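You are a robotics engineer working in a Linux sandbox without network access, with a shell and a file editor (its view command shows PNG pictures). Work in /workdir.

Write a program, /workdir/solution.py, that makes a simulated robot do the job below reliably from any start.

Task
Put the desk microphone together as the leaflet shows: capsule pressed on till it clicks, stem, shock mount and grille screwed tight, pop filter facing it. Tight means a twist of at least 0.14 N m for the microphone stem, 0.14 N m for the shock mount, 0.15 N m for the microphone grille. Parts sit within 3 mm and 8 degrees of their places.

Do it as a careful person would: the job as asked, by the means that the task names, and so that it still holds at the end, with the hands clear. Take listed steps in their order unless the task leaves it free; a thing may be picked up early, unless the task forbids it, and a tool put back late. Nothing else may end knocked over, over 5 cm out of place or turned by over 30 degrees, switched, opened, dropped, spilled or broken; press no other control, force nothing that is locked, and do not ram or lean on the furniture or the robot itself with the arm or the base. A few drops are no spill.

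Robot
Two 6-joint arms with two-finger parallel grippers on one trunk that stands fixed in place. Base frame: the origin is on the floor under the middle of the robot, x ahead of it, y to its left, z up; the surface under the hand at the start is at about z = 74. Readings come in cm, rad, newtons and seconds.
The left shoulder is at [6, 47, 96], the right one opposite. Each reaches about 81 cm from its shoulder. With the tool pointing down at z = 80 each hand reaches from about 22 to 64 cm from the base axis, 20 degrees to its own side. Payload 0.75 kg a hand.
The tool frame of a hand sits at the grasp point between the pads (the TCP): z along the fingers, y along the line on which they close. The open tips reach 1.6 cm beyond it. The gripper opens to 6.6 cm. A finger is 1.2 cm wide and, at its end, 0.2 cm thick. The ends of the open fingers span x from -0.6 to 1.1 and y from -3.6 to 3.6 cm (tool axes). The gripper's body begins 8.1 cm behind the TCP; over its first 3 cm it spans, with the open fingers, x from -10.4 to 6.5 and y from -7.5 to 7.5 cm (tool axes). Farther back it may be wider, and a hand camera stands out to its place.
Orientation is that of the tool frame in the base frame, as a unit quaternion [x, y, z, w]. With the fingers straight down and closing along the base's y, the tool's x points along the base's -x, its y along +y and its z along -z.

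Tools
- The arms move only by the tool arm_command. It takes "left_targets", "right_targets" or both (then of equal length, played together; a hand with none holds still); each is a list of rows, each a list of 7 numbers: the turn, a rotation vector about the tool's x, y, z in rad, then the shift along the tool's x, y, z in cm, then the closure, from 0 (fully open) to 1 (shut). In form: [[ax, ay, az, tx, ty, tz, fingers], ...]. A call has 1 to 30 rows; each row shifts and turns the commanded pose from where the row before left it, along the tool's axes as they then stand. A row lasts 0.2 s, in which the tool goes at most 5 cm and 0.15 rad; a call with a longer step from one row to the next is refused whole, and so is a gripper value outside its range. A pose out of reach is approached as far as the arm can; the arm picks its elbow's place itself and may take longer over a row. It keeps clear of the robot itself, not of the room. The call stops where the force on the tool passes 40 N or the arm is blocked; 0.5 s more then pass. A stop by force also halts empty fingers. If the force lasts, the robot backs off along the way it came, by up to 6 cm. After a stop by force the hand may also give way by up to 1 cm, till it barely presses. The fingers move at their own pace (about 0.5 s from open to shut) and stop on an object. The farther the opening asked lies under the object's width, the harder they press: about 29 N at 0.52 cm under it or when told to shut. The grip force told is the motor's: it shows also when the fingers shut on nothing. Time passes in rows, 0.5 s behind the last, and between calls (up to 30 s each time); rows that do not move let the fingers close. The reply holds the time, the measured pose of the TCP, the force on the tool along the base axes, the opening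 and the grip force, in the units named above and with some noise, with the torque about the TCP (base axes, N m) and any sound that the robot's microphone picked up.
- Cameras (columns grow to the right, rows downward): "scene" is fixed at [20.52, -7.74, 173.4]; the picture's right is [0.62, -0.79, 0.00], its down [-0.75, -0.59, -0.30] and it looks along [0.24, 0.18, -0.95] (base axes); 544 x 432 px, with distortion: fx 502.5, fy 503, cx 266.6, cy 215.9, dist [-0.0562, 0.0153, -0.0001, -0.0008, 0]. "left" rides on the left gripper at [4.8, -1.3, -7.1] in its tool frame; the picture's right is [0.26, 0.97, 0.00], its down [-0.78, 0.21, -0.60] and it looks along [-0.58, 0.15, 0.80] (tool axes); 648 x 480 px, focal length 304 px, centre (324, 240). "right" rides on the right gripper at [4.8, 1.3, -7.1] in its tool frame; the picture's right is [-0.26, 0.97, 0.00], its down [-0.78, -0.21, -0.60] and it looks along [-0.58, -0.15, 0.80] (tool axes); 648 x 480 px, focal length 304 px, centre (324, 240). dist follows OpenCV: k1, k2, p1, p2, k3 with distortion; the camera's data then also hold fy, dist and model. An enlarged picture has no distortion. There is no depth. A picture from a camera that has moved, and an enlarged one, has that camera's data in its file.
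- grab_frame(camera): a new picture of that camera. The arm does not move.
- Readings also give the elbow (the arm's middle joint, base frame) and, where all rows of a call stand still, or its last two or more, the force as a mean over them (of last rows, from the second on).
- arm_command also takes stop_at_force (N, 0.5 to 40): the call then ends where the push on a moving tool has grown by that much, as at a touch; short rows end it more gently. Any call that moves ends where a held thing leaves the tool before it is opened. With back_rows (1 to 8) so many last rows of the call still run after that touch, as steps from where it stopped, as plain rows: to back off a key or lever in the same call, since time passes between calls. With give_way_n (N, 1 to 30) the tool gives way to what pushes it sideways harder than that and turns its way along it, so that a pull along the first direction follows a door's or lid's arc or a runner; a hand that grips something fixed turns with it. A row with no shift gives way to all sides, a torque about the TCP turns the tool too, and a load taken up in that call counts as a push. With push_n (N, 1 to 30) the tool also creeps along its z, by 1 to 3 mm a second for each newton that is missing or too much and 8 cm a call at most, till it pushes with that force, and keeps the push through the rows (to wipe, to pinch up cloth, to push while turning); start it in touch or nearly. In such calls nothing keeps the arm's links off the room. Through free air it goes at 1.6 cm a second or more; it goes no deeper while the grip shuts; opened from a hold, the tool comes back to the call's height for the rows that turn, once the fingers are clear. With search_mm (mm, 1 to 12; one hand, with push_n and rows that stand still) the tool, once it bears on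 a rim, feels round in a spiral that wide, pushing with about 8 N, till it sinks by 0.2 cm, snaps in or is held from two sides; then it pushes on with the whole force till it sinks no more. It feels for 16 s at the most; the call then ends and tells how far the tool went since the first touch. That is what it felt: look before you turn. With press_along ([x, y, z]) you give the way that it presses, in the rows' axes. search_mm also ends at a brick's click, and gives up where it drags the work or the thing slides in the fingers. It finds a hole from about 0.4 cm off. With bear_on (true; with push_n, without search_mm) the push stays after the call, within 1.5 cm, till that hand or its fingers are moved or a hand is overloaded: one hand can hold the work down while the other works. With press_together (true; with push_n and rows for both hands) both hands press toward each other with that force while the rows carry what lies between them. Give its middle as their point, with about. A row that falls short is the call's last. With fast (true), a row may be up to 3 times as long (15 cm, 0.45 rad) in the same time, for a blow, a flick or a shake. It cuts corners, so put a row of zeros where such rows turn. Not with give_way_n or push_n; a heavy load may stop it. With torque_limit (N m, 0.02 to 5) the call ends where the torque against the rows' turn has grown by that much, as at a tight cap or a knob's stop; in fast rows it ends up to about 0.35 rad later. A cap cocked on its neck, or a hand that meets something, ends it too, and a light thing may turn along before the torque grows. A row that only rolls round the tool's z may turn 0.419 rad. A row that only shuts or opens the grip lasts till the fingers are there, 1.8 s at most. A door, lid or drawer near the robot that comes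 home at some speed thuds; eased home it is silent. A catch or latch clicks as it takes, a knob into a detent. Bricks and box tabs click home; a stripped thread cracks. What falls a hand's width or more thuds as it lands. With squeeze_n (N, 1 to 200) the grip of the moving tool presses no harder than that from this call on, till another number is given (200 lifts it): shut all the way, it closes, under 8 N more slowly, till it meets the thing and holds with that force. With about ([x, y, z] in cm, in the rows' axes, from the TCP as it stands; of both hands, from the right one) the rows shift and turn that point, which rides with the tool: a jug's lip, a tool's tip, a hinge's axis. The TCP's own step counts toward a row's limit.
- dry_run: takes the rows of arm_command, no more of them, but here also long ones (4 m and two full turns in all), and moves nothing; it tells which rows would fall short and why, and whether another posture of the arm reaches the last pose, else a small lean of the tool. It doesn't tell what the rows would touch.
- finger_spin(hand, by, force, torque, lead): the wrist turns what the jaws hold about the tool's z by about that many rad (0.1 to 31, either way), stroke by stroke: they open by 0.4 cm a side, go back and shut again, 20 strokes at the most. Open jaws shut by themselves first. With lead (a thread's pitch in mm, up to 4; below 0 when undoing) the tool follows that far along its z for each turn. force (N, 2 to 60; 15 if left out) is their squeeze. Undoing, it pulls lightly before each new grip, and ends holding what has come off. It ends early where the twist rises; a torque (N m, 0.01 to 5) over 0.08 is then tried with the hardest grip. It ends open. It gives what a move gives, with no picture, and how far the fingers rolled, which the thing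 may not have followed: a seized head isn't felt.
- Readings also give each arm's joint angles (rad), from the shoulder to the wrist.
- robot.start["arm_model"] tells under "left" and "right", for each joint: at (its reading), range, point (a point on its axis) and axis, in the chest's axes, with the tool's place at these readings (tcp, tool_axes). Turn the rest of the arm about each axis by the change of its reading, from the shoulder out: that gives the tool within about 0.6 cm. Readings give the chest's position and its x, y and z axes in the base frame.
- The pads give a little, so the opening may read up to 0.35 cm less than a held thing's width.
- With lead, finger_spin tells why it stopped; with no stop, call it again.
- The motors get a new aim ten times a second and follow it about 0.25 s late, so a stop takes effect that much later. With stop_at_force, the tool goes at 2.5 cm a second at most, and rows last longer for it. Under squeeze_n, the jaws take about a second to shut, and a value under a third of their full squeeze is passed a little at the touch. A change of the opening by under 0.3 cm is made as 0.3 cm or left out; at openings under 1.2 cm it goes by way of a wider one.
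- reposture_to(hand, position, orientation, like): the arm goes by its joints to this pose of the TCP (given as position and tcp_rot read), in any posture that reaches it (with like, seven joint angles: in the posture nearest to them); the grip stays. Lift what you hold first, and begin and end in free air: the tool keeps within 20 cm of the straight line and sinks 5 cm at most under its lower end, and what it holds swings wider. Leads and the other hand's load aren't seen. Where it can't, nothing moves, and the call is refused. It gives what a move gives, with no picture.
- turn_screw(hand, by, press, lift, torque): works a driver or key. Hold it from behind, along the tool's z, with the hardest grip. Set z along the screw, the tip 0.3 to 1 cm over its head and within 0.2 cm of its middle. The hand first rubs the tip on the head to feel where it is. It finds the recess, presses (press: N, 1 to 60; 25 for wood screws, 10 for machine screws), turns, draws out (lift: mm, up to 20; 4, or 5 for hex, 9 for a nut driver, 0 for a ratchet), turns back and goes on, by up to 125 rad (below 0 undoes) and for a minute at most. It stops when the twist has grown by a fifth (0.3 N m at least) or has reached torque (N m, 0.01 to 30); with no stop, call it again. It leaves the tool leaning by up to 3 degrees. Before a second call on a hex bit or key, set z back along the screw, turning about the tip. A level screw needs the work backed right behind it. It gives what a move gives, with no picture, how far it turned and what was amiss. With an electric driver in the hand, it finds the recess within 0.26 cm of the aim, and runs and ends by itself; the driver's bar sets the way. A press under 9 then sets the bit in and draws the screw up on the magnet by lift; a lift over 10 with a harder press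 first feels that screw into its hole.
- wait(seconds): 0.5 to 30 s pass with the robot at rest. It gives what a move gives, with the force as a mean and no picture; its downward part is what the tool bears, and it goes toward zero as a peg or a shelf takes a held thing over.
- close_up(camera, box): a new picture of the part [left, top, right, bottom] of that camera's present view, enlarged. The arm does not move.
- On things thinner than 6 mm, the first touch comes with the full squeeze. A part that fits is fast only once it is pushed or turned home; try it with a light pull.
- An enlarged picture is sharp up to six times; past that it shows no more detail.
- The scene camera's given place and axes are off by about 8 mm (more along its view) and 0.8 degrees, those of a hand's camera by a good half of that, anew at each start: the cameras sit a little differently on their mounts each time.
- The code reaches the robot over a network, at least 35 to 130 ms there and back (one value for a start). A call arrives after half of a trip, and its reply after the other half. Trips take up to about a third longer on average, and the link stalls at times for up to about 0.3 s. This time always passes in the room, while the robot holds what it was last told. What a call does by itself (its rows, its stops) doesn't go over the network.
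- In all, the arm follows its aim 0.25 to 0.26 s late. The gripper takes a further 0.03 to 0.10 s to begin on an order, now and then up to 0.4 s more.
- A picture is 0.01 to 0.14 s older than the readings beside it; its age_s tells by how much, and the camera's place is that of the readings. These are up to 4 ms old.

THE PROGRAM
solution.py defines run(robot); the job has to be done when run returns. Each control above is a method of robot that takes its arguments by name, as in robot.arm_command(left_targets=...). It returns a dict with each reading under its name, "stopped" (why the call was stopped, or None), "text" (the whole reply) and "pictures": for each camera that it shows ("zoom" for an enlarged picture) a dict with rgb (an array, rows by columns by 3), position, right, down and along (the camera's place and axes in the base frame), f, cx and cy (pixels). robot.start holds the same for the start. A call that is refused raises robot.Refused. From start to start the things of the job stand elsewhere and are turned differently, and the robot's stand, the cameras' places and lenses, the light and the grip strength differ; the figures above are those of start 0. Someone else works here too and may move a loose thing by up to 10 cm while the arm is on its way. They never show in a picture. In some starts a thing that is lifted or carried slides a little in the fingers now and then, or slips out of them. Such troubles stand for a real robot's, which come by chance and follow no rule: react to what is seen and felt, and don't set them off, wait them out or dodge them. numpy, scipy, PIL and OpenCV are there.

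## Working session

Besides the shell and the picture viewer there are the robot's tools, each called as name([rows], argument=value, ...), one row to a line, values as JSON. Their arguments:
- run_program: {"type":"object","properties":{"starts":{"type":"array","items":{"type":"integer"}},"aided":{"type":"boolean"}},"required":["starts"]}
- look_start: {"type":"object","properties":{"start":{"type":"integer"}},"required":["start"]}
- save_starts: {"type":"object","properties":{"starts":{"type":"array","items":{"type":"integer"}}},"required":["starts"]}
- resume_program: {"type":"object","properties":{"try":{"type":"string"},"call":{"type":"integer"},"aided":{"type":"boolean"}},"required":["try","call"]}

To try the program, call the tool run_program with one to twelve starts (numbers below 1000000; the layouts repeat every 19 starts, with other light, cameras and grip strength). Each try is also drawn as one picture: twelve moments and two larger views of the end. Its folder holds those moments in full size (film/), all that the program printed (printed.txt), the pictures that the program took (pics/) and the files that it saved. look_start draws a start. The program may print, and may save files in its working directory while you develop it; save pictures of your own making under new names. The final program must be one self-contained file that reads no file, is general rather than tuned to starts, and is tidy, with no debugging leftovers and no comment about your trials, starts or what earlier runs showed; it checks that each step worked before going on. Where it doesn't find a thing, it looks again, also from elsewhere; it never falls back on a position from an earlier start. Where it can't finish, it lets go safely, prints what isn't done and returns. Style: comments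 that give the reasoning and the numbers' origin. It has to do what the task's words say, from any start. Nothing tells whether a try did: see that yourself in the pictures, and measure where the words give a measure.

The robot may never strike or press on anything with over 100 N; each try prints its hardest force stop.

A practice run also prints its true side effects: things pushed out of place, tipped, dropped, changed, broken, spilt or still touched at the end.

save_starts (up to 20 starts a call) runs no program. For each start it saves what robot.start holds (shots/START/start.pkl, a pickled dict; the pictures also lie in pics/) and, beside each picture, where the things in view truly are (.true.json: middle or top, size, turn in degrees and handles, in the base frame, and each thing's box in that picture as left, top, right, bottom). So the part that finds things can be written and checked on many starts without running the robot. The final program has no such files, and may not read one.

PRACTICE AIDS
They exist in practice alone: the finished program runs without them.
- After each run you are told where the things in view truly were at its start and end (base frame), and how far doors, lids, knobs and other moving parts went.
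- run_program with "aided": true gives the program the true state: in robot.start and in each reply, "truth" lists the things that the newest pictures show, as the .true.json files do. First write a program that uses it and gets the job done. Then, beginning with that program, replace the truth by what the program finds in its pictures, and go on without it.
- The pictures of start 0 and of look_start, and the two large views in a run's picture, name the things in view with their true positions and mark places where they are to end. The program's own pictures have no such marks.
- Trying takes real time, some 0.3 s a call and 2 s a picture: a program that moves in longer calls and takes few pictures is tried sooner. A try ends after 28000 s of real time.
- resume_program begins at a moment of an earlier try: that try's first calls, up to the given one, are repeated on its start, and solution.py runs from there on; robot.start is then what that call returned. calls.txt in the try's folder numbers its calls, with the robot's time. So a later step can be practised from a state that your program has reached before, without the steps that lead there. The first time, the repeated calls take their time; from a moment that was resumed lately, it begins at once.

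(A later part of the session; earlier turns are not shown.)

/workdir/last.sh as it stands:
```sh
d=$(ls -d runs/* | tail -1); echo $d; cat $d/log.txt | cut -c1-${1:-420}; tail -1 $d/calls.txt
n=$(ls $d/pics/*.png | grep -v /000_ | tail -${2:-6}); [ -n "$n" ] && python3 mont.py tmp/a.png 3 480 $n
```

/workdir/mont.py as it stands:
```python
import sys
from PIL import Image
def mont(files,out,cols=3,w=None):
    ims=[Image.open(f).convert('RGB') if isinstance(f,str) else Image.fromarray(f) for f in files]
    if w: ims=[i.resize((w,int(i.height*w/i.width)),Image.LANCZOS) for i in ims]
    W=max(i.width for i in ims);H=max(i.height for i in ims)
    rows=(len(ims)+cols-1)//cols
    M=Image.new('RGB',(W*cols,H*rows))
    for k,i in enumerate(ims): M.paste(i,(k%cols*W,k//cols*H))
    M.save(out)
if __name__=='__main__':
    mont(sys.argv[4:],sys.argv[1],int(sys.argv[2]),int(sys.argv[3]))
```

```bash
cd /workdir; sh last.sh 260 3 
```

```text
runs/038_start1
run 0.286 [0.07, 0.04, 0.08] [35.5, -7.4, 91.6] 164.0 71.0 4.01 [ 0.05 -0.03 -0.05]
   >> 915.2 {'stopped': 'stopped in row 4 (right hand): the torque grew by the amount asked; the commanded pose is now the measured one'}
run 0.593 [-0.04, 0.0, -0.25] [35.5, -7.4, 91.6] 149.0 71.0 3.97 [ 0.06 -0.07 -0.06]
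0 0.593 [-0.03, 0.09, -0.15] [35.5, -7.4, 91.6] 149.0 71.0 3.97 [ 0.06 -0.06 -0.06]
1 0.593 [-0.09, 0.1, -0.13] [35.5, -7.4, 91.6] 149.0 71.0 3.97 [ 0.07 -0.06 -0.06]
2 0.593 [-0.15, 0.14, 0.01] [35.5, -7.4, 91.6] 149.0 71.0 3.97 [ 0.07 -0.06 -0.06]
3 0.595 [-0.07, 0.12, 0.05] [35.6, -7.4, 91.6] 149.0 71.0 3.97 [ 0.07 -0.06 -0.07]
4 0.595 [0.0, -0.13, 0.1] [35.6, -7.4, 91.6] 149.0 71.0 3.97 [ 0.07 -0.06 -0.07]
5 0.595 [-0.01, -0.09, 0.17] [35.6, -7.4, 91.6] 149.0 71.0 3.97 [ 0.07 -0.06 -0.07]
6 0.597 [-0.05, -0.06, 0.27] [35.5, -7.4, 91.6] 149.0 71.0 3.97 [ 0.07 -0.06 -0.07]
7 0.609 [-0.01, -0.04, 0.24] [35.5, -7.4, 91.6] 149.0 71.0 3.97 [ 0.07 -0.06 -0.06]
8 0.62 [0.06, -0.01, 0.22] [35.5, -7.4, 91.6] 148.0 71.0 3.97 [ 0.08 -0.05 -0.06]
9 0.631 [0.03, -0.01, 0.3] [35.5, -7.4, 91.6] 148.0 71.0 3.97 [ 0.08 -0.05 -0.06]
10 0.639 [0.03, -0.01, 0.3] [35.5, -7.4, 91.6] 147.0 71.0 3.97 [ 0.08 -0.05 -0.07]
11 0.645 [0.01, -0.05, 0.29] [35.5, -7.3, 91.6] 147.0 71.0 3.97 [ 0.08 -0.05 -0.07]
12 0.655 [0.02, -0.02, 0.32] [35.5, -7.3, 91.6] 146.0 71.0 3.97 [ 0.08 -0.05 -0.07]
13 0.666 [0.01, 0.01, 0.28] [35.5, -7.3, 91.6] 146.0 71.0 3.97 [ 0.08 -0.05 -0.07]
14 0.672 [0.01, -0.08, 0.24] [35.5, -7.3, 91.6] 145.0 71.0 3.97 [ 0.08 -0.06 -0.07]
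15 0.707 [-0.01, -0.04, 0.27] [35.5, -7.3, 91.6] 143.0 71.0 3.97 [ 0.08 -0.06 -0.07]
16 0.731 [-0.03, -0.02, 0.3] [35.5, -7.3, 91.6] 142.0 71.0 3.97 [ 0.08 -0.06 -0.07]
17 0.762 [-0.03, -0.02, 0.26] [35.5, -7.3, 91.6] 141.0 71.0 3.97 [ 0.09 -0.06 -0.07]
18 0.782 [-0.01, 0.02, 0.4] [35.5, -7.3, 91.6] 141.0 71.0 3.97 [ 0.09 -0.07 -0.07]
19 0.8 [-0.03, -0.02, 0.47] [35.5, -7.3, 91.6] 140.0 71.0 3.97 [ 0.08 -0.07 -0.07]
20 0.848 [-0.25, -0.07, 0.31] [35.5, -7.3, 91.6] 138.0 68.0 3.97 [ 0.04  0.   -0.05]
21 0.867 [-0.07, 0.01, 0.41] [35.5, -7.3, 91.6] 137.0 67.0 3.97 [ 0.01  0.01 -0.03]
22 0.884 [-0.13, -0.01, 0.5] [35.5, -7.2, 91.6] 136.0 67.0 3.97 [-0.01  0.03 -0.03]
23 0.918 [-0.1, -0.01, 0.55] [35.4, -7.2, 91.6] 135.0 65.0 3.97 [-0.06  0.06 -0.05]
24 0.95 [-0.22, -0.02, 0.51] [35.4, -7.2, 91.6] 133.0 63.0 3.97 [-0.1   0.09 -0.03]
25 0.978 [-0.18, 0.04, 0.53] [35.4, -7.1, 91.6] 132.0 62.0 3.97 [-0.14  0.13 -0.02]
26 1.003 [-0.18, 0.06, 0.6] [35.4, -7.1, 91.6] 130.0 61.0 3.97 [-0.16  0.14 -0.03]
27 1.034 [0.04, 0.01, 0.59] [35.4, -7.1, 91.6] 130.0 60.0 3.97 [-0.2   0.13 -0.06]
28 1.052 [-0.17, 0.09, 0.64] [35.4, -7.1, 91.6] 129.0 59.0 3.99 [-0.2   0.16 -0.06]
29 1.086 [0.07, 0.01, 0.62] [35.4, -7.1, 91.6] 128.0 59.0 3.99 [-0.25  0.19 -0.06]
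508 944.0 s close_up
```

```bash
cd /workdir; ls; ls dev tmp; cat dev/base0.py dev/kin0.py dev/core1.py dev/help1.py
```

```text
dev
last.sh
mont.py
pics
runs
shots
solution.py
start0
tmp
dev:
base0.py
core1.py
exp1.py
exp2.py
help1.py
kin0.py
vis0.py

tmp:
a.png
b.png
cal.py
cal2.py
cal_006_start1.pkl
cal_006_start17.pkl
fing.py
fing2.py
geo.py
o.txt
rect.py
t.py
import numpy as np, time, pickle, cv2
from scipy.spatial.transform import Rotation as Rot
DOWN=np.diag([-1.,1,-1])
def rot(v): return Rot.from_rotvec(np.asarray(v,float)).as_matrix()
def rv(R): return Rot.from_matrix(R).as_rotvec()
def orient(yaw=0,tilt=0,toward=None):
    "yaw: heading of -x tool axis; tilt: fingers lean toward heading `toward`"
    yaw=np.radians(yaw); t=np.radians(tilt); a=yaw if toward is None else np.radians(toward)
    return rot(np.array([np.sin(a),-np.cos(a),0])*t)@rot([0,0,yaw])@DOWN
class Dev:
    def __init__(s,robot):
        s.robot=robot; s.r=dict(robot.start); s.grip={h:(0. if s.r[h+'_finger_gap']>6.4 else 1.) for h in('left','right')}; s.shots=[]; s.t0=time.time()
    def take(s,r):
        s.r.update(r); s.last=r; return r
    def p(s,h): return np.array(s.r[h+'_position'],float)
    def R(s,h): return Rot.from_quat(s.r[h+'_tcp_rot']).as_matrix()
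    def rows(s,h,p,R,step=4.,n=1):
        p0,R0=s.p(h),s.R(h)
        d=np.asarray(p,float)-p0; w=np.zeros(3) if R is None else rv(R0.T@R)
        n=max(n,int(np.ceil(max(np.linalg.norm(d)/step,np.linalg.norm(w)/0.14))))
        return [[*(w/n),*((R0@rot(w*k/n)).T@d/n),s.grip[h]] for k in range(n)]
    def cmd(s,h,rows,**kw):
        for i in range(0,len(rows),30):
            r=s.take(s.robot.arm_command(**{h+'_targets':[[float(x) for x in q] for q in rows[i:i+30]]},**kw))
            if r['stopped']: print('STOPPED',r['stopped']); break
        return r
    def go(s,h,p,R=None,step=4.,tol=None,n=1,**kw):
        r=s.cmd(h,s.rows(h,p,R,step,n),**kw)
        if tol:
            for k in range(8):
                if np.linalg.norm(s.p(h)-p)<tol: break
                r=s.cmd(h,s.rows(h,p,R,step))
        return r
    def fingers(s,h,g,**kw):
        s.grip[h]=g; return s.cmd(h,[[0,0,0,0,0,0,g]],**kw)
    def shot(s,cam,box=None,tag=''):
        r=s.robot.grab_frame(camera=cam) if box is None else s.robot.close_up(camera=cam,box=[int(round(b)) for b in box])
        pic=r['pictures'][cam if box is None else 'zoom']
        if 'truth' in r: s.r['truth']=r['truth']
        s.shots.append(dict(tag=tag,cam=cam,box=box,pic=pic,truth=r.get('truth'),read={k:v for k,v in s.r.items() if k not in('pictures','truth','text')}))
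        return pic
    def save(s): pickle.dump(s.shots,open('shots.pkl','wb'))
    def thing(s,n):
        for t in s.r['truth']:
            if n in t['name'] and not(n=='filter' and 'post' in t['name']): return t
    def show(s,h,tag=''):
        r=s.last
        ex={k:v for k,v in r.items() if not k.startswith(('left_','right_','chest','left joints','right joints')) and k not in('text','pictures','truth','time','arm_model') and v is not None}
        print(f"{tag:14s} t={s.r['time']:.1f} p={np.round(s.p(h),2)} tilt={np.round(np.degrees(rv(s.R(h)@DOWN.T)),1)} F={s.r[h+'_force']} T={s.r[h+'_wrist_torque']} gap={s.r[h+'_finger_gap']} g={s.r[h+'_gripper_force']}",ex)
def project(pic,P):
    P=np.asarray(P,float)-np.asarray(pic['position']); z=P@pic['along']; x=P@pic['right']/z; y=P@pic['down']/z
    if 'dist' in pic:
        k1,k2,p1,p2,k3=pic['dist']; r2=x*x+y*y; g=1+r2*(k1+r2*(k2+r2*k3))
        x,y=x*g+2*p1*x*y+p2*(r2+2*x*x), y*g+p1*(r2+2*y*y)+2*p2*x*y
    return np.stack([pic['f']*x+pic['cx'],pic.get('fy',pic['f'])*y+pic['cy']],-1)
JI=[0,1,3,4,5,6]
def rot(v):
    return cv2.Rodrigues(np.asarray(v,float))[0]
def rv(R):
    return Rot.from_matrix(R).as_rotvec()
class Chain:
    def __init__(s,m):
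        s.at=np.array(m['at'])[JI]; s.axis=np.array(m['axis'])[JI]; s.axis/=np.linalg.norm(s.axis,axis=1,keepdims=True)
        s.point=np.array(m['point'])[JI]+[0,0,96]; s.tcp=np.array(m['tcp'])+[0,0,96]; s.R=Rot.from_matrix(np.array(m['tool_axes']).T).as_matrix(); s.range=np.array(m['range'])[JI]
    def fk(s,q,jac=False):
        R=np.eye(3); t=np.zeros(3); A=[];P=[]
        for a,p,d in zip(s.axis,s.point,q-s.at):
            A.append(R@a); P.append(R@p+t); Q=rot(a*d); t=t+R@(p-Q@p); R=R@Q
        p=R@s.tcp+t
        if jac: return p,R@s.R,np.r_[np.cross(A,p-np.array(P)).T,np.array(A).T*20]
        return p,R@s.R
    def ik(s,p,R,q):
        for it in range(40):
            p0,R0,J=s.fk(q,True); e=np.r_[p-p0,20*rv(R@R0.T)]
            if np.linalg.norm(e)<1e-3: return q
            d=np.linalg.solve(J.T@J+.05*np.eye(6),J.T@e); q=q+d*min(1,.4/abs(d).max())
        return None
import numpy as np, time, pickle, cv2
from scipy.spatial.transform import Rotation as Rot
np.set_printoptions(suppress=True,linewidth=200,precision=2)
LOG=open('log.txt','w')
def log(*a): print(*a,file=LOG,flush=True)
DOWN=np.diag([-1.,1,-1]); UP=np.array([0,0,1.])
def orient(yaw=0,tilt=0,toward=None):
    yaw=np.radians(yaw); t=np.radians(tilt); a=yaw if toward is None else np.radians(toward)
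    return rot(np.array([np.sin(a),-np.cos(a),0])*t)@rot([0,0,yaw])@DOWN
JI=[0,1,3,4,5,6]
def rot(v):
    return cv2.Rodrigues(np.asarray(v,float))[0]
def rv(R):
    return Rot.from_matrix(R).as_rotvec()
class Chain:
    def __init__(s,m):
        s.at=np.array(m['at'])[JI]; s.axis=np.array(m['axis'])[JI]; s.axis/=np.linalg.norm(s.axis,axis=1,keepdims=True)
        s.point=np.array(m['point'])[JI]+[0,0,96]; s.tcp=np.array(m['tcp'])+[0,0,96]; s.R=Rot.from_matrix(np.array(m['tool_axes']).T).as_matrix(); s.range=np.array(m['range'])[JI]
    def fk(s,q,jac=False):
        R=np.eye(3); t=np.zeros(3); A=[];P=[]
        for a,p,d in zip(s.axis,s.point,q-s.at):
            A.append(R@a); P.append(R@p+t); Q=rot(a*d); t=t+R@(p-Q@p); R=R@Q
        p=R@s.tcp+t
        if jac: return p,R@s.R,np.r_[np.cross(A,p-np.array(P)).T,np.array(A).T*20]
        return p,R@s.R
    def ik(s,p,R,q):
        for it in range(40):
            p0,R0,J=s.fk(q,True); e=np.r_[p-p0,20*rv(R@R0.T)]
            if np.linalg.norm(e)<1e-3: return q
            d=np.linalg.solve(J.T@J+.05*np.eye(6),J.T@e); q=q+d*min(1,.4/abs(d).max())
        return None
BAND=np.array([2.5,11,6,3.5,3.5,3])*1e-3
CAL={1:{'left':[-2.23,.07,-.17,4.38,1.88,4.13],'right':[1.48,.58,-.65,-3.81,-.56,2.21]},17:{'left':[1.06,.04,-.13,-2.39,-.67,-4.29],'right':[-.26,-.2,.26,1.21,-1.14,-1.23]}}
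class World:
    def __init__(s,robot,start):
        s.robot=robot; s.r=dict(robot.start); s.last=s.r; s.shots=[]
        model=pickle.load(open(f'/workdir/shots/{start}/start.pkl','rb'))['arm_model']
        s.L=Arm(s,'left',model['left'],CAL[start]['left']); s.R=Arm(s,'right',model['right'],CAL[start]['right'])
    def take(s,r):
        s.r.update(r); s.last=r
        ex={k:v for k,v in r.items() if not k.startswith(('left_','right_','chest','left joints','right joints','stopped in')) and k not in('text','pictures','truth','time','arm_model','stops so far') and v is not None}
        if ex: log('   >>',r.get('time'),ex)
        return r
    def shot(s,cam,box=None,tag=''):
        r=s.robot.grab_frame(camera=cam) if box is None else s.robot.close_up(camera=cam,box=[int(round(b)) for b in box])
        pic=r['pictures'][cam if box is None else 'zoom']
        if 'truth' in r: s.r['truth']=r['truth']
        s.shots.append(dict(tag=tag,cam=cam,box=box,pic=pic,truth=r.get('truth'),read={k:v for k,v in s.r.items() if k not in('pictures','truth','text')}))
        pickle.dump(s.shots,open('shots.pkl','wb'))
        return pic
    def thing(s,n):
        for t in s.r.get('truth',[]):
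            if t['name'].endswith(n): return t
    def part(s,n):
        t=s.thing(n)
        for cam in('scene','left','right'):
            if t is None: s.shot(cam); t=s.thing(n)
        R=rot([0,0,np.radians(t['yaw'])])
        if t['tilt']>30: R=R@rot([0,np.radians(t['tilt']),0])
        return np.array(t['centre'])-R[:,2]*t['size'][2]/2,R
    def tell(s,*names):
        for n in names:
            t=s.thing(n); log('      ',n,t and (t['centre'],t['yaw'],t['tilt']))
class Arm:
    def __init__(s,w,h,model,off):
        s.w=w; s.h=h; s.c=Chain(model); s.off=np.radians(off); s.slack=np.zeros(6); s.var=np.full(6,10.); s.grip=0. if w.r[h+'_gripper_force']<1 and w.r[h+'_finger_gap']>6.4 else 1. if w.r[h+'_gripper_force']>1 else 1-w.r[h+'_finger_gap']/6.6
        s.shoulder=s.c.point[1]
    def get(s,k): return s.w.r[s.h+'_'+k]
    @property
    def q(s): return s.c.ik(np.array(s.get('position')),Rot.from_quat(s.get('tcp_rot')).as_matrix(),np.array(s.get('joint angles'))[JI])
    def pose(s): return s.c.fk(s.q+s.off)
    def heading(s,p): return np.degrees(np.arctan2(p[1]-s.shoulder[1],p[0]-s.shoulder[0]))
    def send(s,rows,**kw):
        for i in range(0,len(rows),30):
            r=s.w.take(s.w.robot.arm_command(**{s.h+'_targets':[[float(x) for x in q] for q in rows[i:i+30]]},**kw))
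            if r['stopped']: break
        return r
    def lag(s,q):
        lever=s.c.fk(q,True)[2][2]
        return 1e-3*lever*[0,.39,.28,0,0,0],1e-3*(abs(lever)*[0,.285,.25,0,0,0]+[2,0,0,3,4,3])
    def follow(s,Q,press=False,**kw):
        q0=q=s.q; slack=s.slack.copy(); a=s.c.fk(q+slack+s.lag(q)[0]); rows=[]
        for q1 in Q:
            sag,band=s.lag(q1); d=np.clip((q1-q0)/2e-3,-1,1); slack=s.slack+abs(d)*(np.sign(d)*band-s.slack); q=q1
            b=s.c.fk(q+slack+sag); w=rv(a[1].T@b[1]); d=b[0]-a[0]; n=int(max(np.linalg.norm(w)/.145,np.linalg.norm(d)/4.8))+1
            rows+=[[*(w/n),*((a[1]@rot(w*k/n)).T@d/n),s.grip] for k in range(n)]; a=b
        r=s.send(rows,**kw); m=s.q; s.slack=q+slack-m
        if r['stopped']: s.slack*=0; s.var=np.full(6,10.)
        elif not press:
            s.var=s.var+.05+(abs(q-q0).max()/.1)**2; moved=(abs(m-q0)>3e-3)&((m-q0)*(q-q0)>0)
            seen=np.where(moved,np.sign(m-q0)*band,np.clip(s.slack,-band,band)); K=s.var/(s.var+1)*(seen!=s.slack)
            s.slack+=K*(seen-s.slack); s.var*=1-K
        return r
    def move(s,p,R=None,step=1.6,n=1,**kw):
        q=s.q; p0,R0=s.c.fk(q+s.off); p=np.asarray(p,float); R=R0 if R is None else R; w=rv(R@R0.T); Q=[]
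        n=max(n,int(np.ceil(max(np.linalg.norm(p-p0)/step,np.linalg.norm(w)/.1))))
        for k in range(1,n+1):
            q=s.c.ik(p0+(p-p0)*k/n,rot(w*k/n)@R0,q+s.off)
            if q is None: raise RuntimeError(f'out of reach {p}')
            q=q-s.off; Q.append(q)
        return s.follow(Q,**kw)
    def go(s,p,R=None,tol=.08,**kw):
        R=s.pose()[1] if R is None else R
        s.move(p,R,**kw); es=[]
        for k in range(8):
            e=np.linalg.norm(s.pose()[0]-p); es.append(round(e,2))
            if e<tol: break
            s.move(p,R)
        log('   go',s.h,np.array(es))
    def glide(s,p,R=None,step=.7):
        p0,R0=s.pose(); R=R0 if R is None else R; n=int(np.ceil(np.linalg.norm(p-p0)/step)); es=[]
        for k in range(1,n+1):
            t=p0+(p-p0)*k/n; s.move(t,R); es.append(s.pose()[0]-t)
        log('   glide',*np.array(es))
    def by(s,d,**kw): return s.move(s.pose()[0]+d,**kw)
    def fingers(s,gap,**kw):
        s.grip=1-gap/6.6; return s.send([[0,0,0,0,0,0,s.grip]],**kw)
    def still(s,n=2,**kw): return s.send([[0,0,0,0,0,0,s.grip]]*n,**kw)
    def along(s,d):
        q=s.q; p,R=s.c.fk(q+s.off); p0,R0=s.c.fk(q); p1,_=s.c.fk(s.c.ik(p+np.asarray(d)*.5,R,q+s.off)-s.off); v=R0.T@(p1-p0); return [float(x) for x in v/np.linalg.norm(v)]
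    def show(s,tag=''):
        p,R=s.pose()
        log(f"{tag:12s} t={s.w.r['time']:.1f} p={p} z={R[:,2]} F={s.w.last.get(s.h+'_mean force',s.get('force'))} T={s.get('wrist_torque')} gap={s.get('finger_gap')} g={s.get('gripper_force')}")
    def swing(s,p,R,seed=None,step=2.):
        q0=s.q; g=np.array([0,.4,1.3,0,1.2,0.]); g[0]=s.c.at[0]
        hd=np.radians(s.heading(p-20*R[:,2])); g[0]=hd if s.h=='right' else -hd
        q1=s.c.ik(np.asarray(p,float),R,g if seed is None else seed)-s.off; log('   swing',q0,q1)
        T=np.linspace(0,1,40); P=[s.c.fk(q0+(q1-q0)*t) for t in T]
        n=int(np.ceil(max(max(np.linalg.norm(b[0]-a[0])/step,np.linalg.norm(rv(a[1].T@b[1]))/.1) for a,b in zip(P,P[1:]))*39))+1
        s.follow([q0+(q1-q0)*t for t in np.linspace(0,1,n+1)[1:]]); log('   at',s.q)
def pick(A,p,G,gap,up=16,back=4,**kw):
    A.swing(p-G[:,2]*back+UP*(up-back),G); A.fingers(gap); A.move(p-G[:,2]*back,G); A.glide(p,G,step=1); A.fingers(0,**kw); A.show('grip')
def stage(w,A,name,h,gap,lean,dest,**kw):
    o,Q=w.part(name); G=orient(A.heading(o),lean); pick(A,o+UP*h-G[:,0]*.4,G,gap,**kw); A.by([0,0,14]); w.shot(A.h); w.tell(name)
    G=orient(A.heading(dest),lean); p=np.array([*dest,74+h])-G[:,0]*.4; A.swing(p+UP*14,G); A.move(p+UP*1.2,G); A.move(p-UP*.6,G,step=.3,stop_at_force=4); A.show('down'); A.fingers(gap); A.by(-G[:,2]*4); A.by([0,0,12]); w.shot(A.h); w.tell(name)
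def over(w,R,name,top,G,up=.5,d=(0,0,0),lift=None):
    p=R.pose()[0]; o,Q=w.part(name); rel=p-o; z=lift or top[2]+rel[2]+4; R.move([p[0],p[1],z]); R.swing(np.r_[top[:2],z],G); w.shot('right')
    for k in range(2):
        o,Q=w.part(name); R.go(R.pose()[0]+top+d+UP*up-o,G,tol=.1); w.tell(name)
    log('target',top); w.shot('right')
def capture(w,R,name,under,h,G,ds,press=.8,sunk=.25,at=(0,0,0)):
    for i,d in enumerate(ds):
        a=i*2.4; d=d*np.array([np.cos(a),np.sin(a),0])
        def rel():
            so,sQ=w.part(under); return w.part(name)[0]-so-UP*h-sQ@at
        t=R.pose()[0]-rel()+d
        R.move(t+UP*1.6,G); R.glide(t+UP*.15,G); r0=rel()
        R.move(t-UP*press,G,n=4); r1=rel(); log(d,'above',r0,'in',r1,R.get('force'),w.thing(name)['tilt'],w.thing(under)['tilt'])
        if r1[2]<-sunk: return
        R.move(t+UP*1.6,G)
def tap(A,t,G,top=.45,depth=.45,step=.25,give=.22):
    A.move(t+UP*(top+.8),G); A.move(t+UP*top,G); z=A.pose()[0][2]-t[2]; zs=[z]
    while True:
        z=min(z,A.pose()[0][2]-t[2])-step; A.move(t+UP*z,G,press=True); e=A.pose()[0]-t; zs.append(e[2])
        if e[2]-z>give or e[2]<-depth: return e,np.array(zs)
def capture(w,R,name,top,G,ds,sunk=.25,a0=0,**kw):
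    t=R.pose()[0]+top-w.part(name)[0]
    for i,d in enumerate(ds):
        a=a0+i*2.4; d=d*np.array([np.cos(a),np.sin(a),0]); e,zs=tap(R,t+d,G,**kw); w.shot(R.h) if w.thing(name) is None else 0
        log('aim',d,'at',e+d,zs,R.get('force'),w.thing(name) and w.thing(name)['tilt'])
        if e[2]<-sunk: break
    return t

def axis(w):
    o,Q=w.part('base'); return o+Q@[0,1.63,0]
```

```bash
cd /workdir; cat dev/vis0.py; cat tmp/geo.py; cat dev/exp1.py; cat last.sh mont.py
```

```text
from scipy.spatial import ConvexHull
from scipy.ndimage import map_coordinates
class Solid:
    def __init__(s,V):
        s.V=np.asarray(V,float); H=ConvexHull(s.V); eq=H.equations; s.planes=np.unique(np.round(eq,5),axis=0)
        E=[];F=[]
        for i,tri in enumerate(H.simplices):
            for k,j in enumerate(H.neighbors[i]):
                if j>i and eq[i,:3]@eq[j,:3]<0.99999: E.append(np.delete(tri,k)); F.append((eq[i],eq[j]))
        s.E=s.V[np.array(E)]; s.F=np.array(F); s.crease=(s.F[:,0,:3]*s.F[:,1,:3]).sum(1)<0.8
def lathe(prof,at=(0,0),n=32):
    a=np.arange(n)*2*np.pi/n
    return Solid([(at[0]+r*np.cos(t),at[1]+r*np.sin(t),z) for r,z in prof for t in a])
def block(hx,hy,z0,z1,at=(0,0),ch=0,chz=None):
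    L=[(hx,hy,z0),(hx,hy,z1)] if not ch else [(hx,hy,z0),(hx,hy,z1-(chz or ch)),(hx-ch,hy-ch,z1)]
    return Solid([(at[0]+a*x,at[1]+b*y,z) for x,y,z in L for a in(-1,1) for b in(-1,1)])
def plate(hx,hy,r,levels):
    a=np.linspace(0,np.pi/2,7)
    return Solid([(sx*(hx-r+(r-i)*np.cos(t)),sy*(hy-r+(r-i)*np.sin(t)),z) for i,z in levels for t in a for sx in(-1,1) for sy in(-1,1)])
def hidden(solid,eye,P,margin=0.02):
    n,o=solid.planes[:,:3],solid.planes[:,3]+margin
    a=n@eye+o; b=P@n.T+o
    with np.errstate(divide='ignore',invalid='ignore'): t=a/(a-b)
    t0=np.where((a>0)&(b<0),t,0).max(1); t1=np.where((a<0)&(b>0),t,1).min(1)
    return ~((a>0)&(b>=0)).any(1)&(t0<t1)
def contour(model,eye,step):
    Ps=[];Ts=[];Os=[]
    for s in model:
        front=s.F[...,:3]@eye+s.F[...,3]>0; sil=front[:,0]!=front[:,1]; use=sil|(s.crease&front.all(1))
        A,B=s.E[use,0],s.E[use,1]; L=np.linalg.norm(B-A,axis=1); c=np.r_[0,np.cumsum(L)]
        u=np.arange(step/2,c[-1],step); k=np.searchsorted(c,u)-1
        T=(B-A)[k]/L[k,None]; Ps.append(A[k]+T*(u-c[k])[:,None]); Ts.append(T); Os.append(sil[use][k])
    P,T,O=map(np.concatenate,(Ps,Ts,Os)); keep=np.ones(len(P),bool)
    for s in model: keep&=~hidden(s,eye,P)
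    return P[keep],T[keep],O[keep]
def gradients(pic):
    if 'g' not in pic:
        im=cv2.GaussianBlur(np.sqrt(pic['rgb'].astype('f4')*255),(0,0),1.0); pic['im']=im
        gx=cv2.Sobel(im,-1,1,0)/8; gy=cv2.Sobel(im,-1,0,1)/8
        pic['g']=(gx,gy)
    return pic['g']
def outline(pic,model,R,o,step):
    P,T,O=contour(model,R.T@(np.array(pic['position'])-o),step); W=P@R.T+o
    uv=project(pic,W); t=project(pic,W+.01*T@R.T)-uv; t/=np.linalg.norm(t,axis=1,keepdims=True)+1e-9
    return P,uv,np.c_[t[:,1],-t[:,0]]
def profile(pic,uv,n,R):
    gradients(pic); im=pic['im']; d=np.arange(-R-1,R+2); out=0
    for s in(-1.5,0,1.5):
        q=uv[:,None]+n[:,None]*d[:,None]+s*np.c_[n[:,1],-n[:,0]][:,None]
        out=out+cv2.remap(im,q[...,0].astype('f4'),q[...,1].astype('f4'),cv2.INTER_LINEAR,borderMode=cv2.BORDER_REPLICATE)
    return np.linalg.norm(out[:,2:]-out[:,:-2],axis=2)/6
def edges(pic,uv,n,sig):
    R=int(3*sig)+2; g=profile(pic,uv,n,R); d=np.arange(-R,R+1)
    pk=(g[:,1:-1]>=g[:,2:])&(g[:,1:-1]>g[:,:-2])&(g[:,1:-1]>1.5); w=pk*np.sqrt(g[:,1:-1])*np.exp(-d[1:-1]**2/2/sig**2); k=w.argmax(1)+1; r=np.arange(len(k)); ok=w.max(1)>.3
    a,b,c=g[r,k-1],g[r,k],g[r,k+1]; e=d[k]+.5*(a-c)/(a-2*b+c-1e-9)
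    H,W=pic['rgb'].shape[:2]; ok&=(uv>3).all(1)&(uv[:,0]<W-4)&(uv[:,1]<H-4)
    return np.where(ok,e,0),ok*np.minimum(b/8,1)
def fit6(pic,model,R,o,sigs=(8,6,4,3,2,2,1.5,1.5),step=.25):
    for sig in sigs:
        P,uv,n=outline(pic,model,R,o,step); e,w0=edges(pic,uv,n,sig); W=P@R.T
        J=np.array([((project(pic,o+W+d)-uv)*n).sum(1)/1e-3 for d in [np.cross(a*1e-3,W) for a in np.eye(3)]+[a*1e-3 for a in np.eye(3)]]).T
        x=np.zeros(6)
        for it in range(4):
            r=e-J@x; w=w0/(1+(r/(sig/2))**2)**2; x=np.linalg.solve(J.T@(J*w[:,None])+np.diag([30]*3+[.3]*3)*sig**2,J.T@(w*e))
        R=rot(x[:3])@R; o=o+x[3:]
    return R,o,((abs(r)<1)*(w0>.2)).mean()
import sys; exec(open('dev/base0.py').read()); exec(open('dev/vis0.py').read()); sys.path.insert(0,'.')
from mont import mont
from scipy.optimize import least_squares
from scipy.spatial import cKDTree
def dome(r,z0,z1,rt): 
    t=np.linspace(0,np.pi/2,7); return [(rt+(r-rt)*np.cos(a),z0+(z1-z0)*np.sin(a)) for a in t]
def ydisc(r,hy,z,n=48):
    a=np.arange(n)*2*np.pi/n; return Solid([(r*np.cos(t),y,z+r*np.sin(t)) for t in a for y in(-hy,hy)])
M={
'microphone base':(dict(rc=2.0,h=1.1,r0=1.8,r1=1.45,h1=2.2,yb=1.5,rs=.38,hp=.4,zp=2.5,yp=-5.2),lambda p:[plate(5.5,7.15,p['rc'],[(0,0),(0,p['h']-.12),(.04,p['h']-.04),(.12,p['h'])]),lathe([(p['r0'],p['h']),(p['r1'],p['h1'])],(0,p['yb'])),lathe([(p['rs'],p['h1']),(p['rs'],3.1),(p['rs']-.07,3.2)],(0,p['yb'])),block(p['hp'],p['hp'],p['h'],p['zp'],(0,p['yp']),.1,.2)]),
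'microphone body':(dict(h=7.65,rn=1.75,rt=1.62,hn=8.35,rp=.3,b0=5.45,b1=5.85),lambda p:[lathe([(2.1,0),(2.1,p['b0'])]),lathe([(2.1,p['b0']),(2.1,p['b1'])]),lathe([(2.1,p['b1']),(2.1,p['h'])]),lathe([(p['rn'],p['h']),(p['rn'],p['hn']-.2),(p['rt'],p['hn'])]),lathe([(p['rp'],p['hn']),(p['rp'],8.95),(p['rp']-.1,9.15)])]),
'microphone stem':(dict(h=1.3,r=.9,h2=3.7,rs=.38),lambda p:[lathe([(1.3,0),(1.35,.05),(1.35,p['h']-.05),(1.3,p['h'])]),lathe([(p['r'],p['h']),(p['r'],p['h2'])]),lathe([(p['rs'],p['h2']),(p['rs'],4.5),(p['rs']-.07,4.6)])]),
'shock mount':(dict(rf=1.45,h=1.2,rc=2.45,r0=2.6,r1=3.2,ri=2.15),lambda p:[lathe([(p['rf'],0),(p['rf'],p['h'])]),lathe([(p['rc'],p['h']),(p['rc'],4.4)]),lathe([(2.9,p['r0']),(2.9,p['r1'])]),lathe([(p['ri'],4.4),(p['ri'],4.41)])]),
'microphone capsule':(dict(h=1.6,rt=.9,rd=.75),lambda p:[lathe([(1.05,0),(1.05,p['h']),(p['rt'],1.79)]),lathe([(p['rd'],1.79),(p['rd'],1.8)])]),
'microphone grille':(dict(h=3.1,rt=.5),lambda p:[lathe([(2.1,0),(2.1,p['h'])]),lathe(dome(2.1,p['h'],4.4,p['rt']))]),
'foam windshield':(dict(h=3.9,rt=.8),lambda p:[lathe([(2.85,0)]+dome(2.85,p['h'],5.6,p['rt']))]),
'pop filter post':(dict(h=2.2,r=.6,c0=9.9,c1=10.3,rc=.8,hp=.4),lambda p:[block(.9,.9,0,p['h']),lathe([(p['r'],p['h']),(p['r'],p['c0'])]),lathe([(p['rc'],p['c0']),(p['rc'],p['c1'])]),block(p['hp'],p['hp'],p['c1'],11.7,(0,0),.1,.2)]),
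'pop filter':(dict(h=2.2,hy=.5,ri=3.4),lambda p:[block(.9,.9,0,p['h']),ydisc(4,p['hy'],6),ydisc(p['ri'],p['hy']+.01,6)]),
}
def pose(t):
    R=rot([0,0,np.radians(t['yaw'])])@rot([0,np.radians(t['tilt']),0]); return R,np.array(t['centre'])-R[:,2]*t['size'][2]/2
def pts(model,R,o,pic,x,step):
    R=rot([0,0,x[3]])@R
    P,T,O=contour(model,R.T@(np.array(pic['position'])-o),step); P=P@R.T+o; T=T@R.T
    uv=project(pic,P); t=project(pic,P+.01*T)-uv; t/=np.linalg.norm(t,axis=1,keepdims=True)+1e-9
    c=project(pic,o); return (uv-c)*(1+x[2])+c+x[:2],np.c_[t[:,1],-t[:,0]]
def prof(im,uv,n,R):
    d=np.arange(-R-1,R+2); out=0
    for s in(-2,0,2):
        q=uv[:,None]+n[:,None]*d[:,None]+s*np.c_[n[:,1],-n[:,0]][:,None]
        out=out+cv2.remap(im,q[...,0].astype('f4'),q[...,1].astype('f4'),cv2.INTER_LINEAR,borderMode=cv2.BORDER_REPLICATE)
    return np.linalg.norm(out[:,2:]-out[:,:-2],axis=2)/6
if __name__=='__main__':
  outs=[]
  for name in sys.argv[1:]:
    name=[k for k in M if k.endswith(name)][0]
    p,f=M[name]; V=[]
    for st in(2,8,0):
        for s in pickle.load(open(f'runs/007_start{st}/shots.pkl','rb')):
            if s['tag']==name and not(st==2 and 'capsule' in name):
                t=[t for t in s['truth'] if t['name']==name][0]; R,o=pose(t); pic=s['pic']
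                im=cv2.GaussianBlur(np.sqrt(pic['rgb'].astype('f4')*255),(0,0),1.2)
                uv,n=pts(f(p),R,o,pic,np.zeros(4),.15); gx=cv2.Sobel(im,-1,1,0)/8; gy=cv2.Sobel(im,-1,0,1)/8
                best=(-1,)
                for dx in range(-90,91,2):
                  for dy in range(-90,91,2):
                    q=np.clip((uv+[dx,dy]).round().astype(int),0,[im.shape[1]-1,im.shape[0]-1])
                    g=np.linalg.norm(gx[q[:,1],q[:,0]]*n[:,:1]+gy[q[:,1],q[:,0]]*n[:,1:],axis=1); sc=np.minimum(g,6).mean()
                    if sc>best[0]: best=(sc,dx,dy)
                V.append((R,o,pic,im,np.array([best[1],best[2],0,0.])))
    keys=list(p); x=np.r_[[p[k] for k in keys],np.concatenate([v[4] for v in V])]; nk=len(keys)
    for sig in(5,3,2,1.5):
        model=f(dict(zip(keys,x))); obs=[]
        for i,(R,o,pic,im,_) in enumerate(V):
            uv,n=pts(model,R,o,pic,x[nk+4*i:nk+4*i+4],.1); g=prof(im,uv,n,14); d=np.arange(-14,15)
            pk=(g[:,1:-1]>=g[:,2:])&(g[:,1:-1]>g[:,:-2])&(g[:,1:-1]>1.5); w=pk*np.sqrt(g[:,1:-1])*np.exp(-d[1:-1]**2/2/sig**2); k=w.argmax(1)+1; r=np.arange(len(k)); ok=w.max(1)>.3
            a,b,c=g[r,k-1],g[r,k],g[r,k+1]; e=d[k]+.5*(a-c)/(a-2*b+c-1e-9); obs.append(((uv+n*e[:,None])[ok],n[ok]))
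        def res(x):
            model=f(dict(zip(keys,x))); out=[]
            for i,(R,o,pic,im,_) in enumerate(V):
                xi=x[nk+4*i:nk+4*i+4]; uv,n=pts(model,R,o,pic,xi,.03); q,m=obs[i]
                f2=lambda n:np.c_[n[:,0]**2-n[:,1]**2,2*n[:,0]*n[:,1]]*6
                j=cKDTree(np.c_[uv,f2(n)]).query(np.c_[q,f2(m)])[1]; out+= [((q-uv[j])*n[j]).sum(1)*np.sign((n[j]*m).sum(1)),[xi[2]/.01,xi[3]/.01]]
            return np.r_[np.concatenate(out),(x[:nk]-[p[k] for k in keys])/.3]
        for it in range(3):
            r=res(x); h=np.r_[[.02]*nk,[.3,.3,.003,.005]*len(V)]; J=np.array([(res(x+np.eye(len(x))[i]*h[i])-r)/h[i] for i in range(len(x))]).T
            w=1/(1+(r/(sig/2))**2); x=x-np.linalg.solve(J.T@(J*w[:,None])+1e-6*np.eye(len(x)),J.T@(w*r))
    print(name,dict(zip(keys,np.round(x[:nk],3).tolist())),np.round(x[nk:].reshape(-1,4)[:,2:],3).tolist(),np.median(abs(r)).round(2))
    for i,(R,o,pic,im,_) in enumerate(V[:2]):
        uv,n=pts(f(dict(zip(keys,x))),R,o,pic,x[nk+4*i:nk+4*i+4],.15); o=(255*(pic['rgb']/255)**.6).astype('u1')
        for u in uv: cv2.circle(o,tuple((u*16).astype(int).tolist()),10,(255,0,0),-1,cv2.LINE_AA,4)
        c=(uv.min(0)+uv.max(0))/2; k=min(2,380/np.ptp(uv,axis=0).max()); outs.append(cv2.warpAffine(o,np.c_[np.eye(2)*k,200-k*c],(400,400)))
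  mont(outs,'tmp/a.png',6)
def run(robot):
    w=World(robot,1); L,A=w.L,w.R; R=A; w.shot('left')
    t=R.pose()[0]
    def tell(k): log(k,R.q[5].round(3),R.get('wrist_torque'),w.thing('grille')['centre'],w.thing('grille')['yaw'],w.thing('body')['yaw'],R.get('finger_gap'),R.pose()[0]-t)
    done=False
    for s in range(4):
        while R.q[5]<2.5:
            r=R.send([[0,0,.1,0,0,0,1]]*5,torque_limit=.1); tell('run')
            if r['stopped']: done=True; break
        if done: break
        R.fingers(5); R.send([[0,0,-.4,0,0,0,R.grip]]*13); R.go(t); R.fingers(0)
    for k in range(30):
        R.send([[0,0,.01,0,0,0,1]]*(1 if k<15 else 3)); tell(k)
    w.shot('left',[320,280,480,400])
d=$(ls -d runs/* | tail -1); echo $d; cat $d/log.txt | cut -c1-${1:-420}; tail -1 $d/calls.txt
n=$(ls $d/pics/*.png | grep -v /000_ | tail -${2:-6}); [ -n "$n" ] && python3 mont.py tmp/a.png 3 480 $n
import sys
from PIL import Image
def mont(files,out,cols=3,w=None):
    ims=[Image.open(f).convert('RGB') if isinstance(f,str) else Image.fromarray(f) for f in files]
    if w: ims=[i.resize((w,int(i.height*w/i.width)),Image.LANCZOS) for i in ims]
    W=max(i.width for i in ims);H=max(i.height for i in ims)
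    rows=(len(ims)+cols-1)//cols
    M=Image.new('RGB',(W*cols,H*rows))
    for k,i in enumerate(ims): M.paste(i,(k%cols*W,k//cols*H))
    M.save(out)
if __name__=='__main__':
    mont(sys.argv[4:],sys.argv[1],int(sys.argv[2]),int(sys.argv[3]))
```

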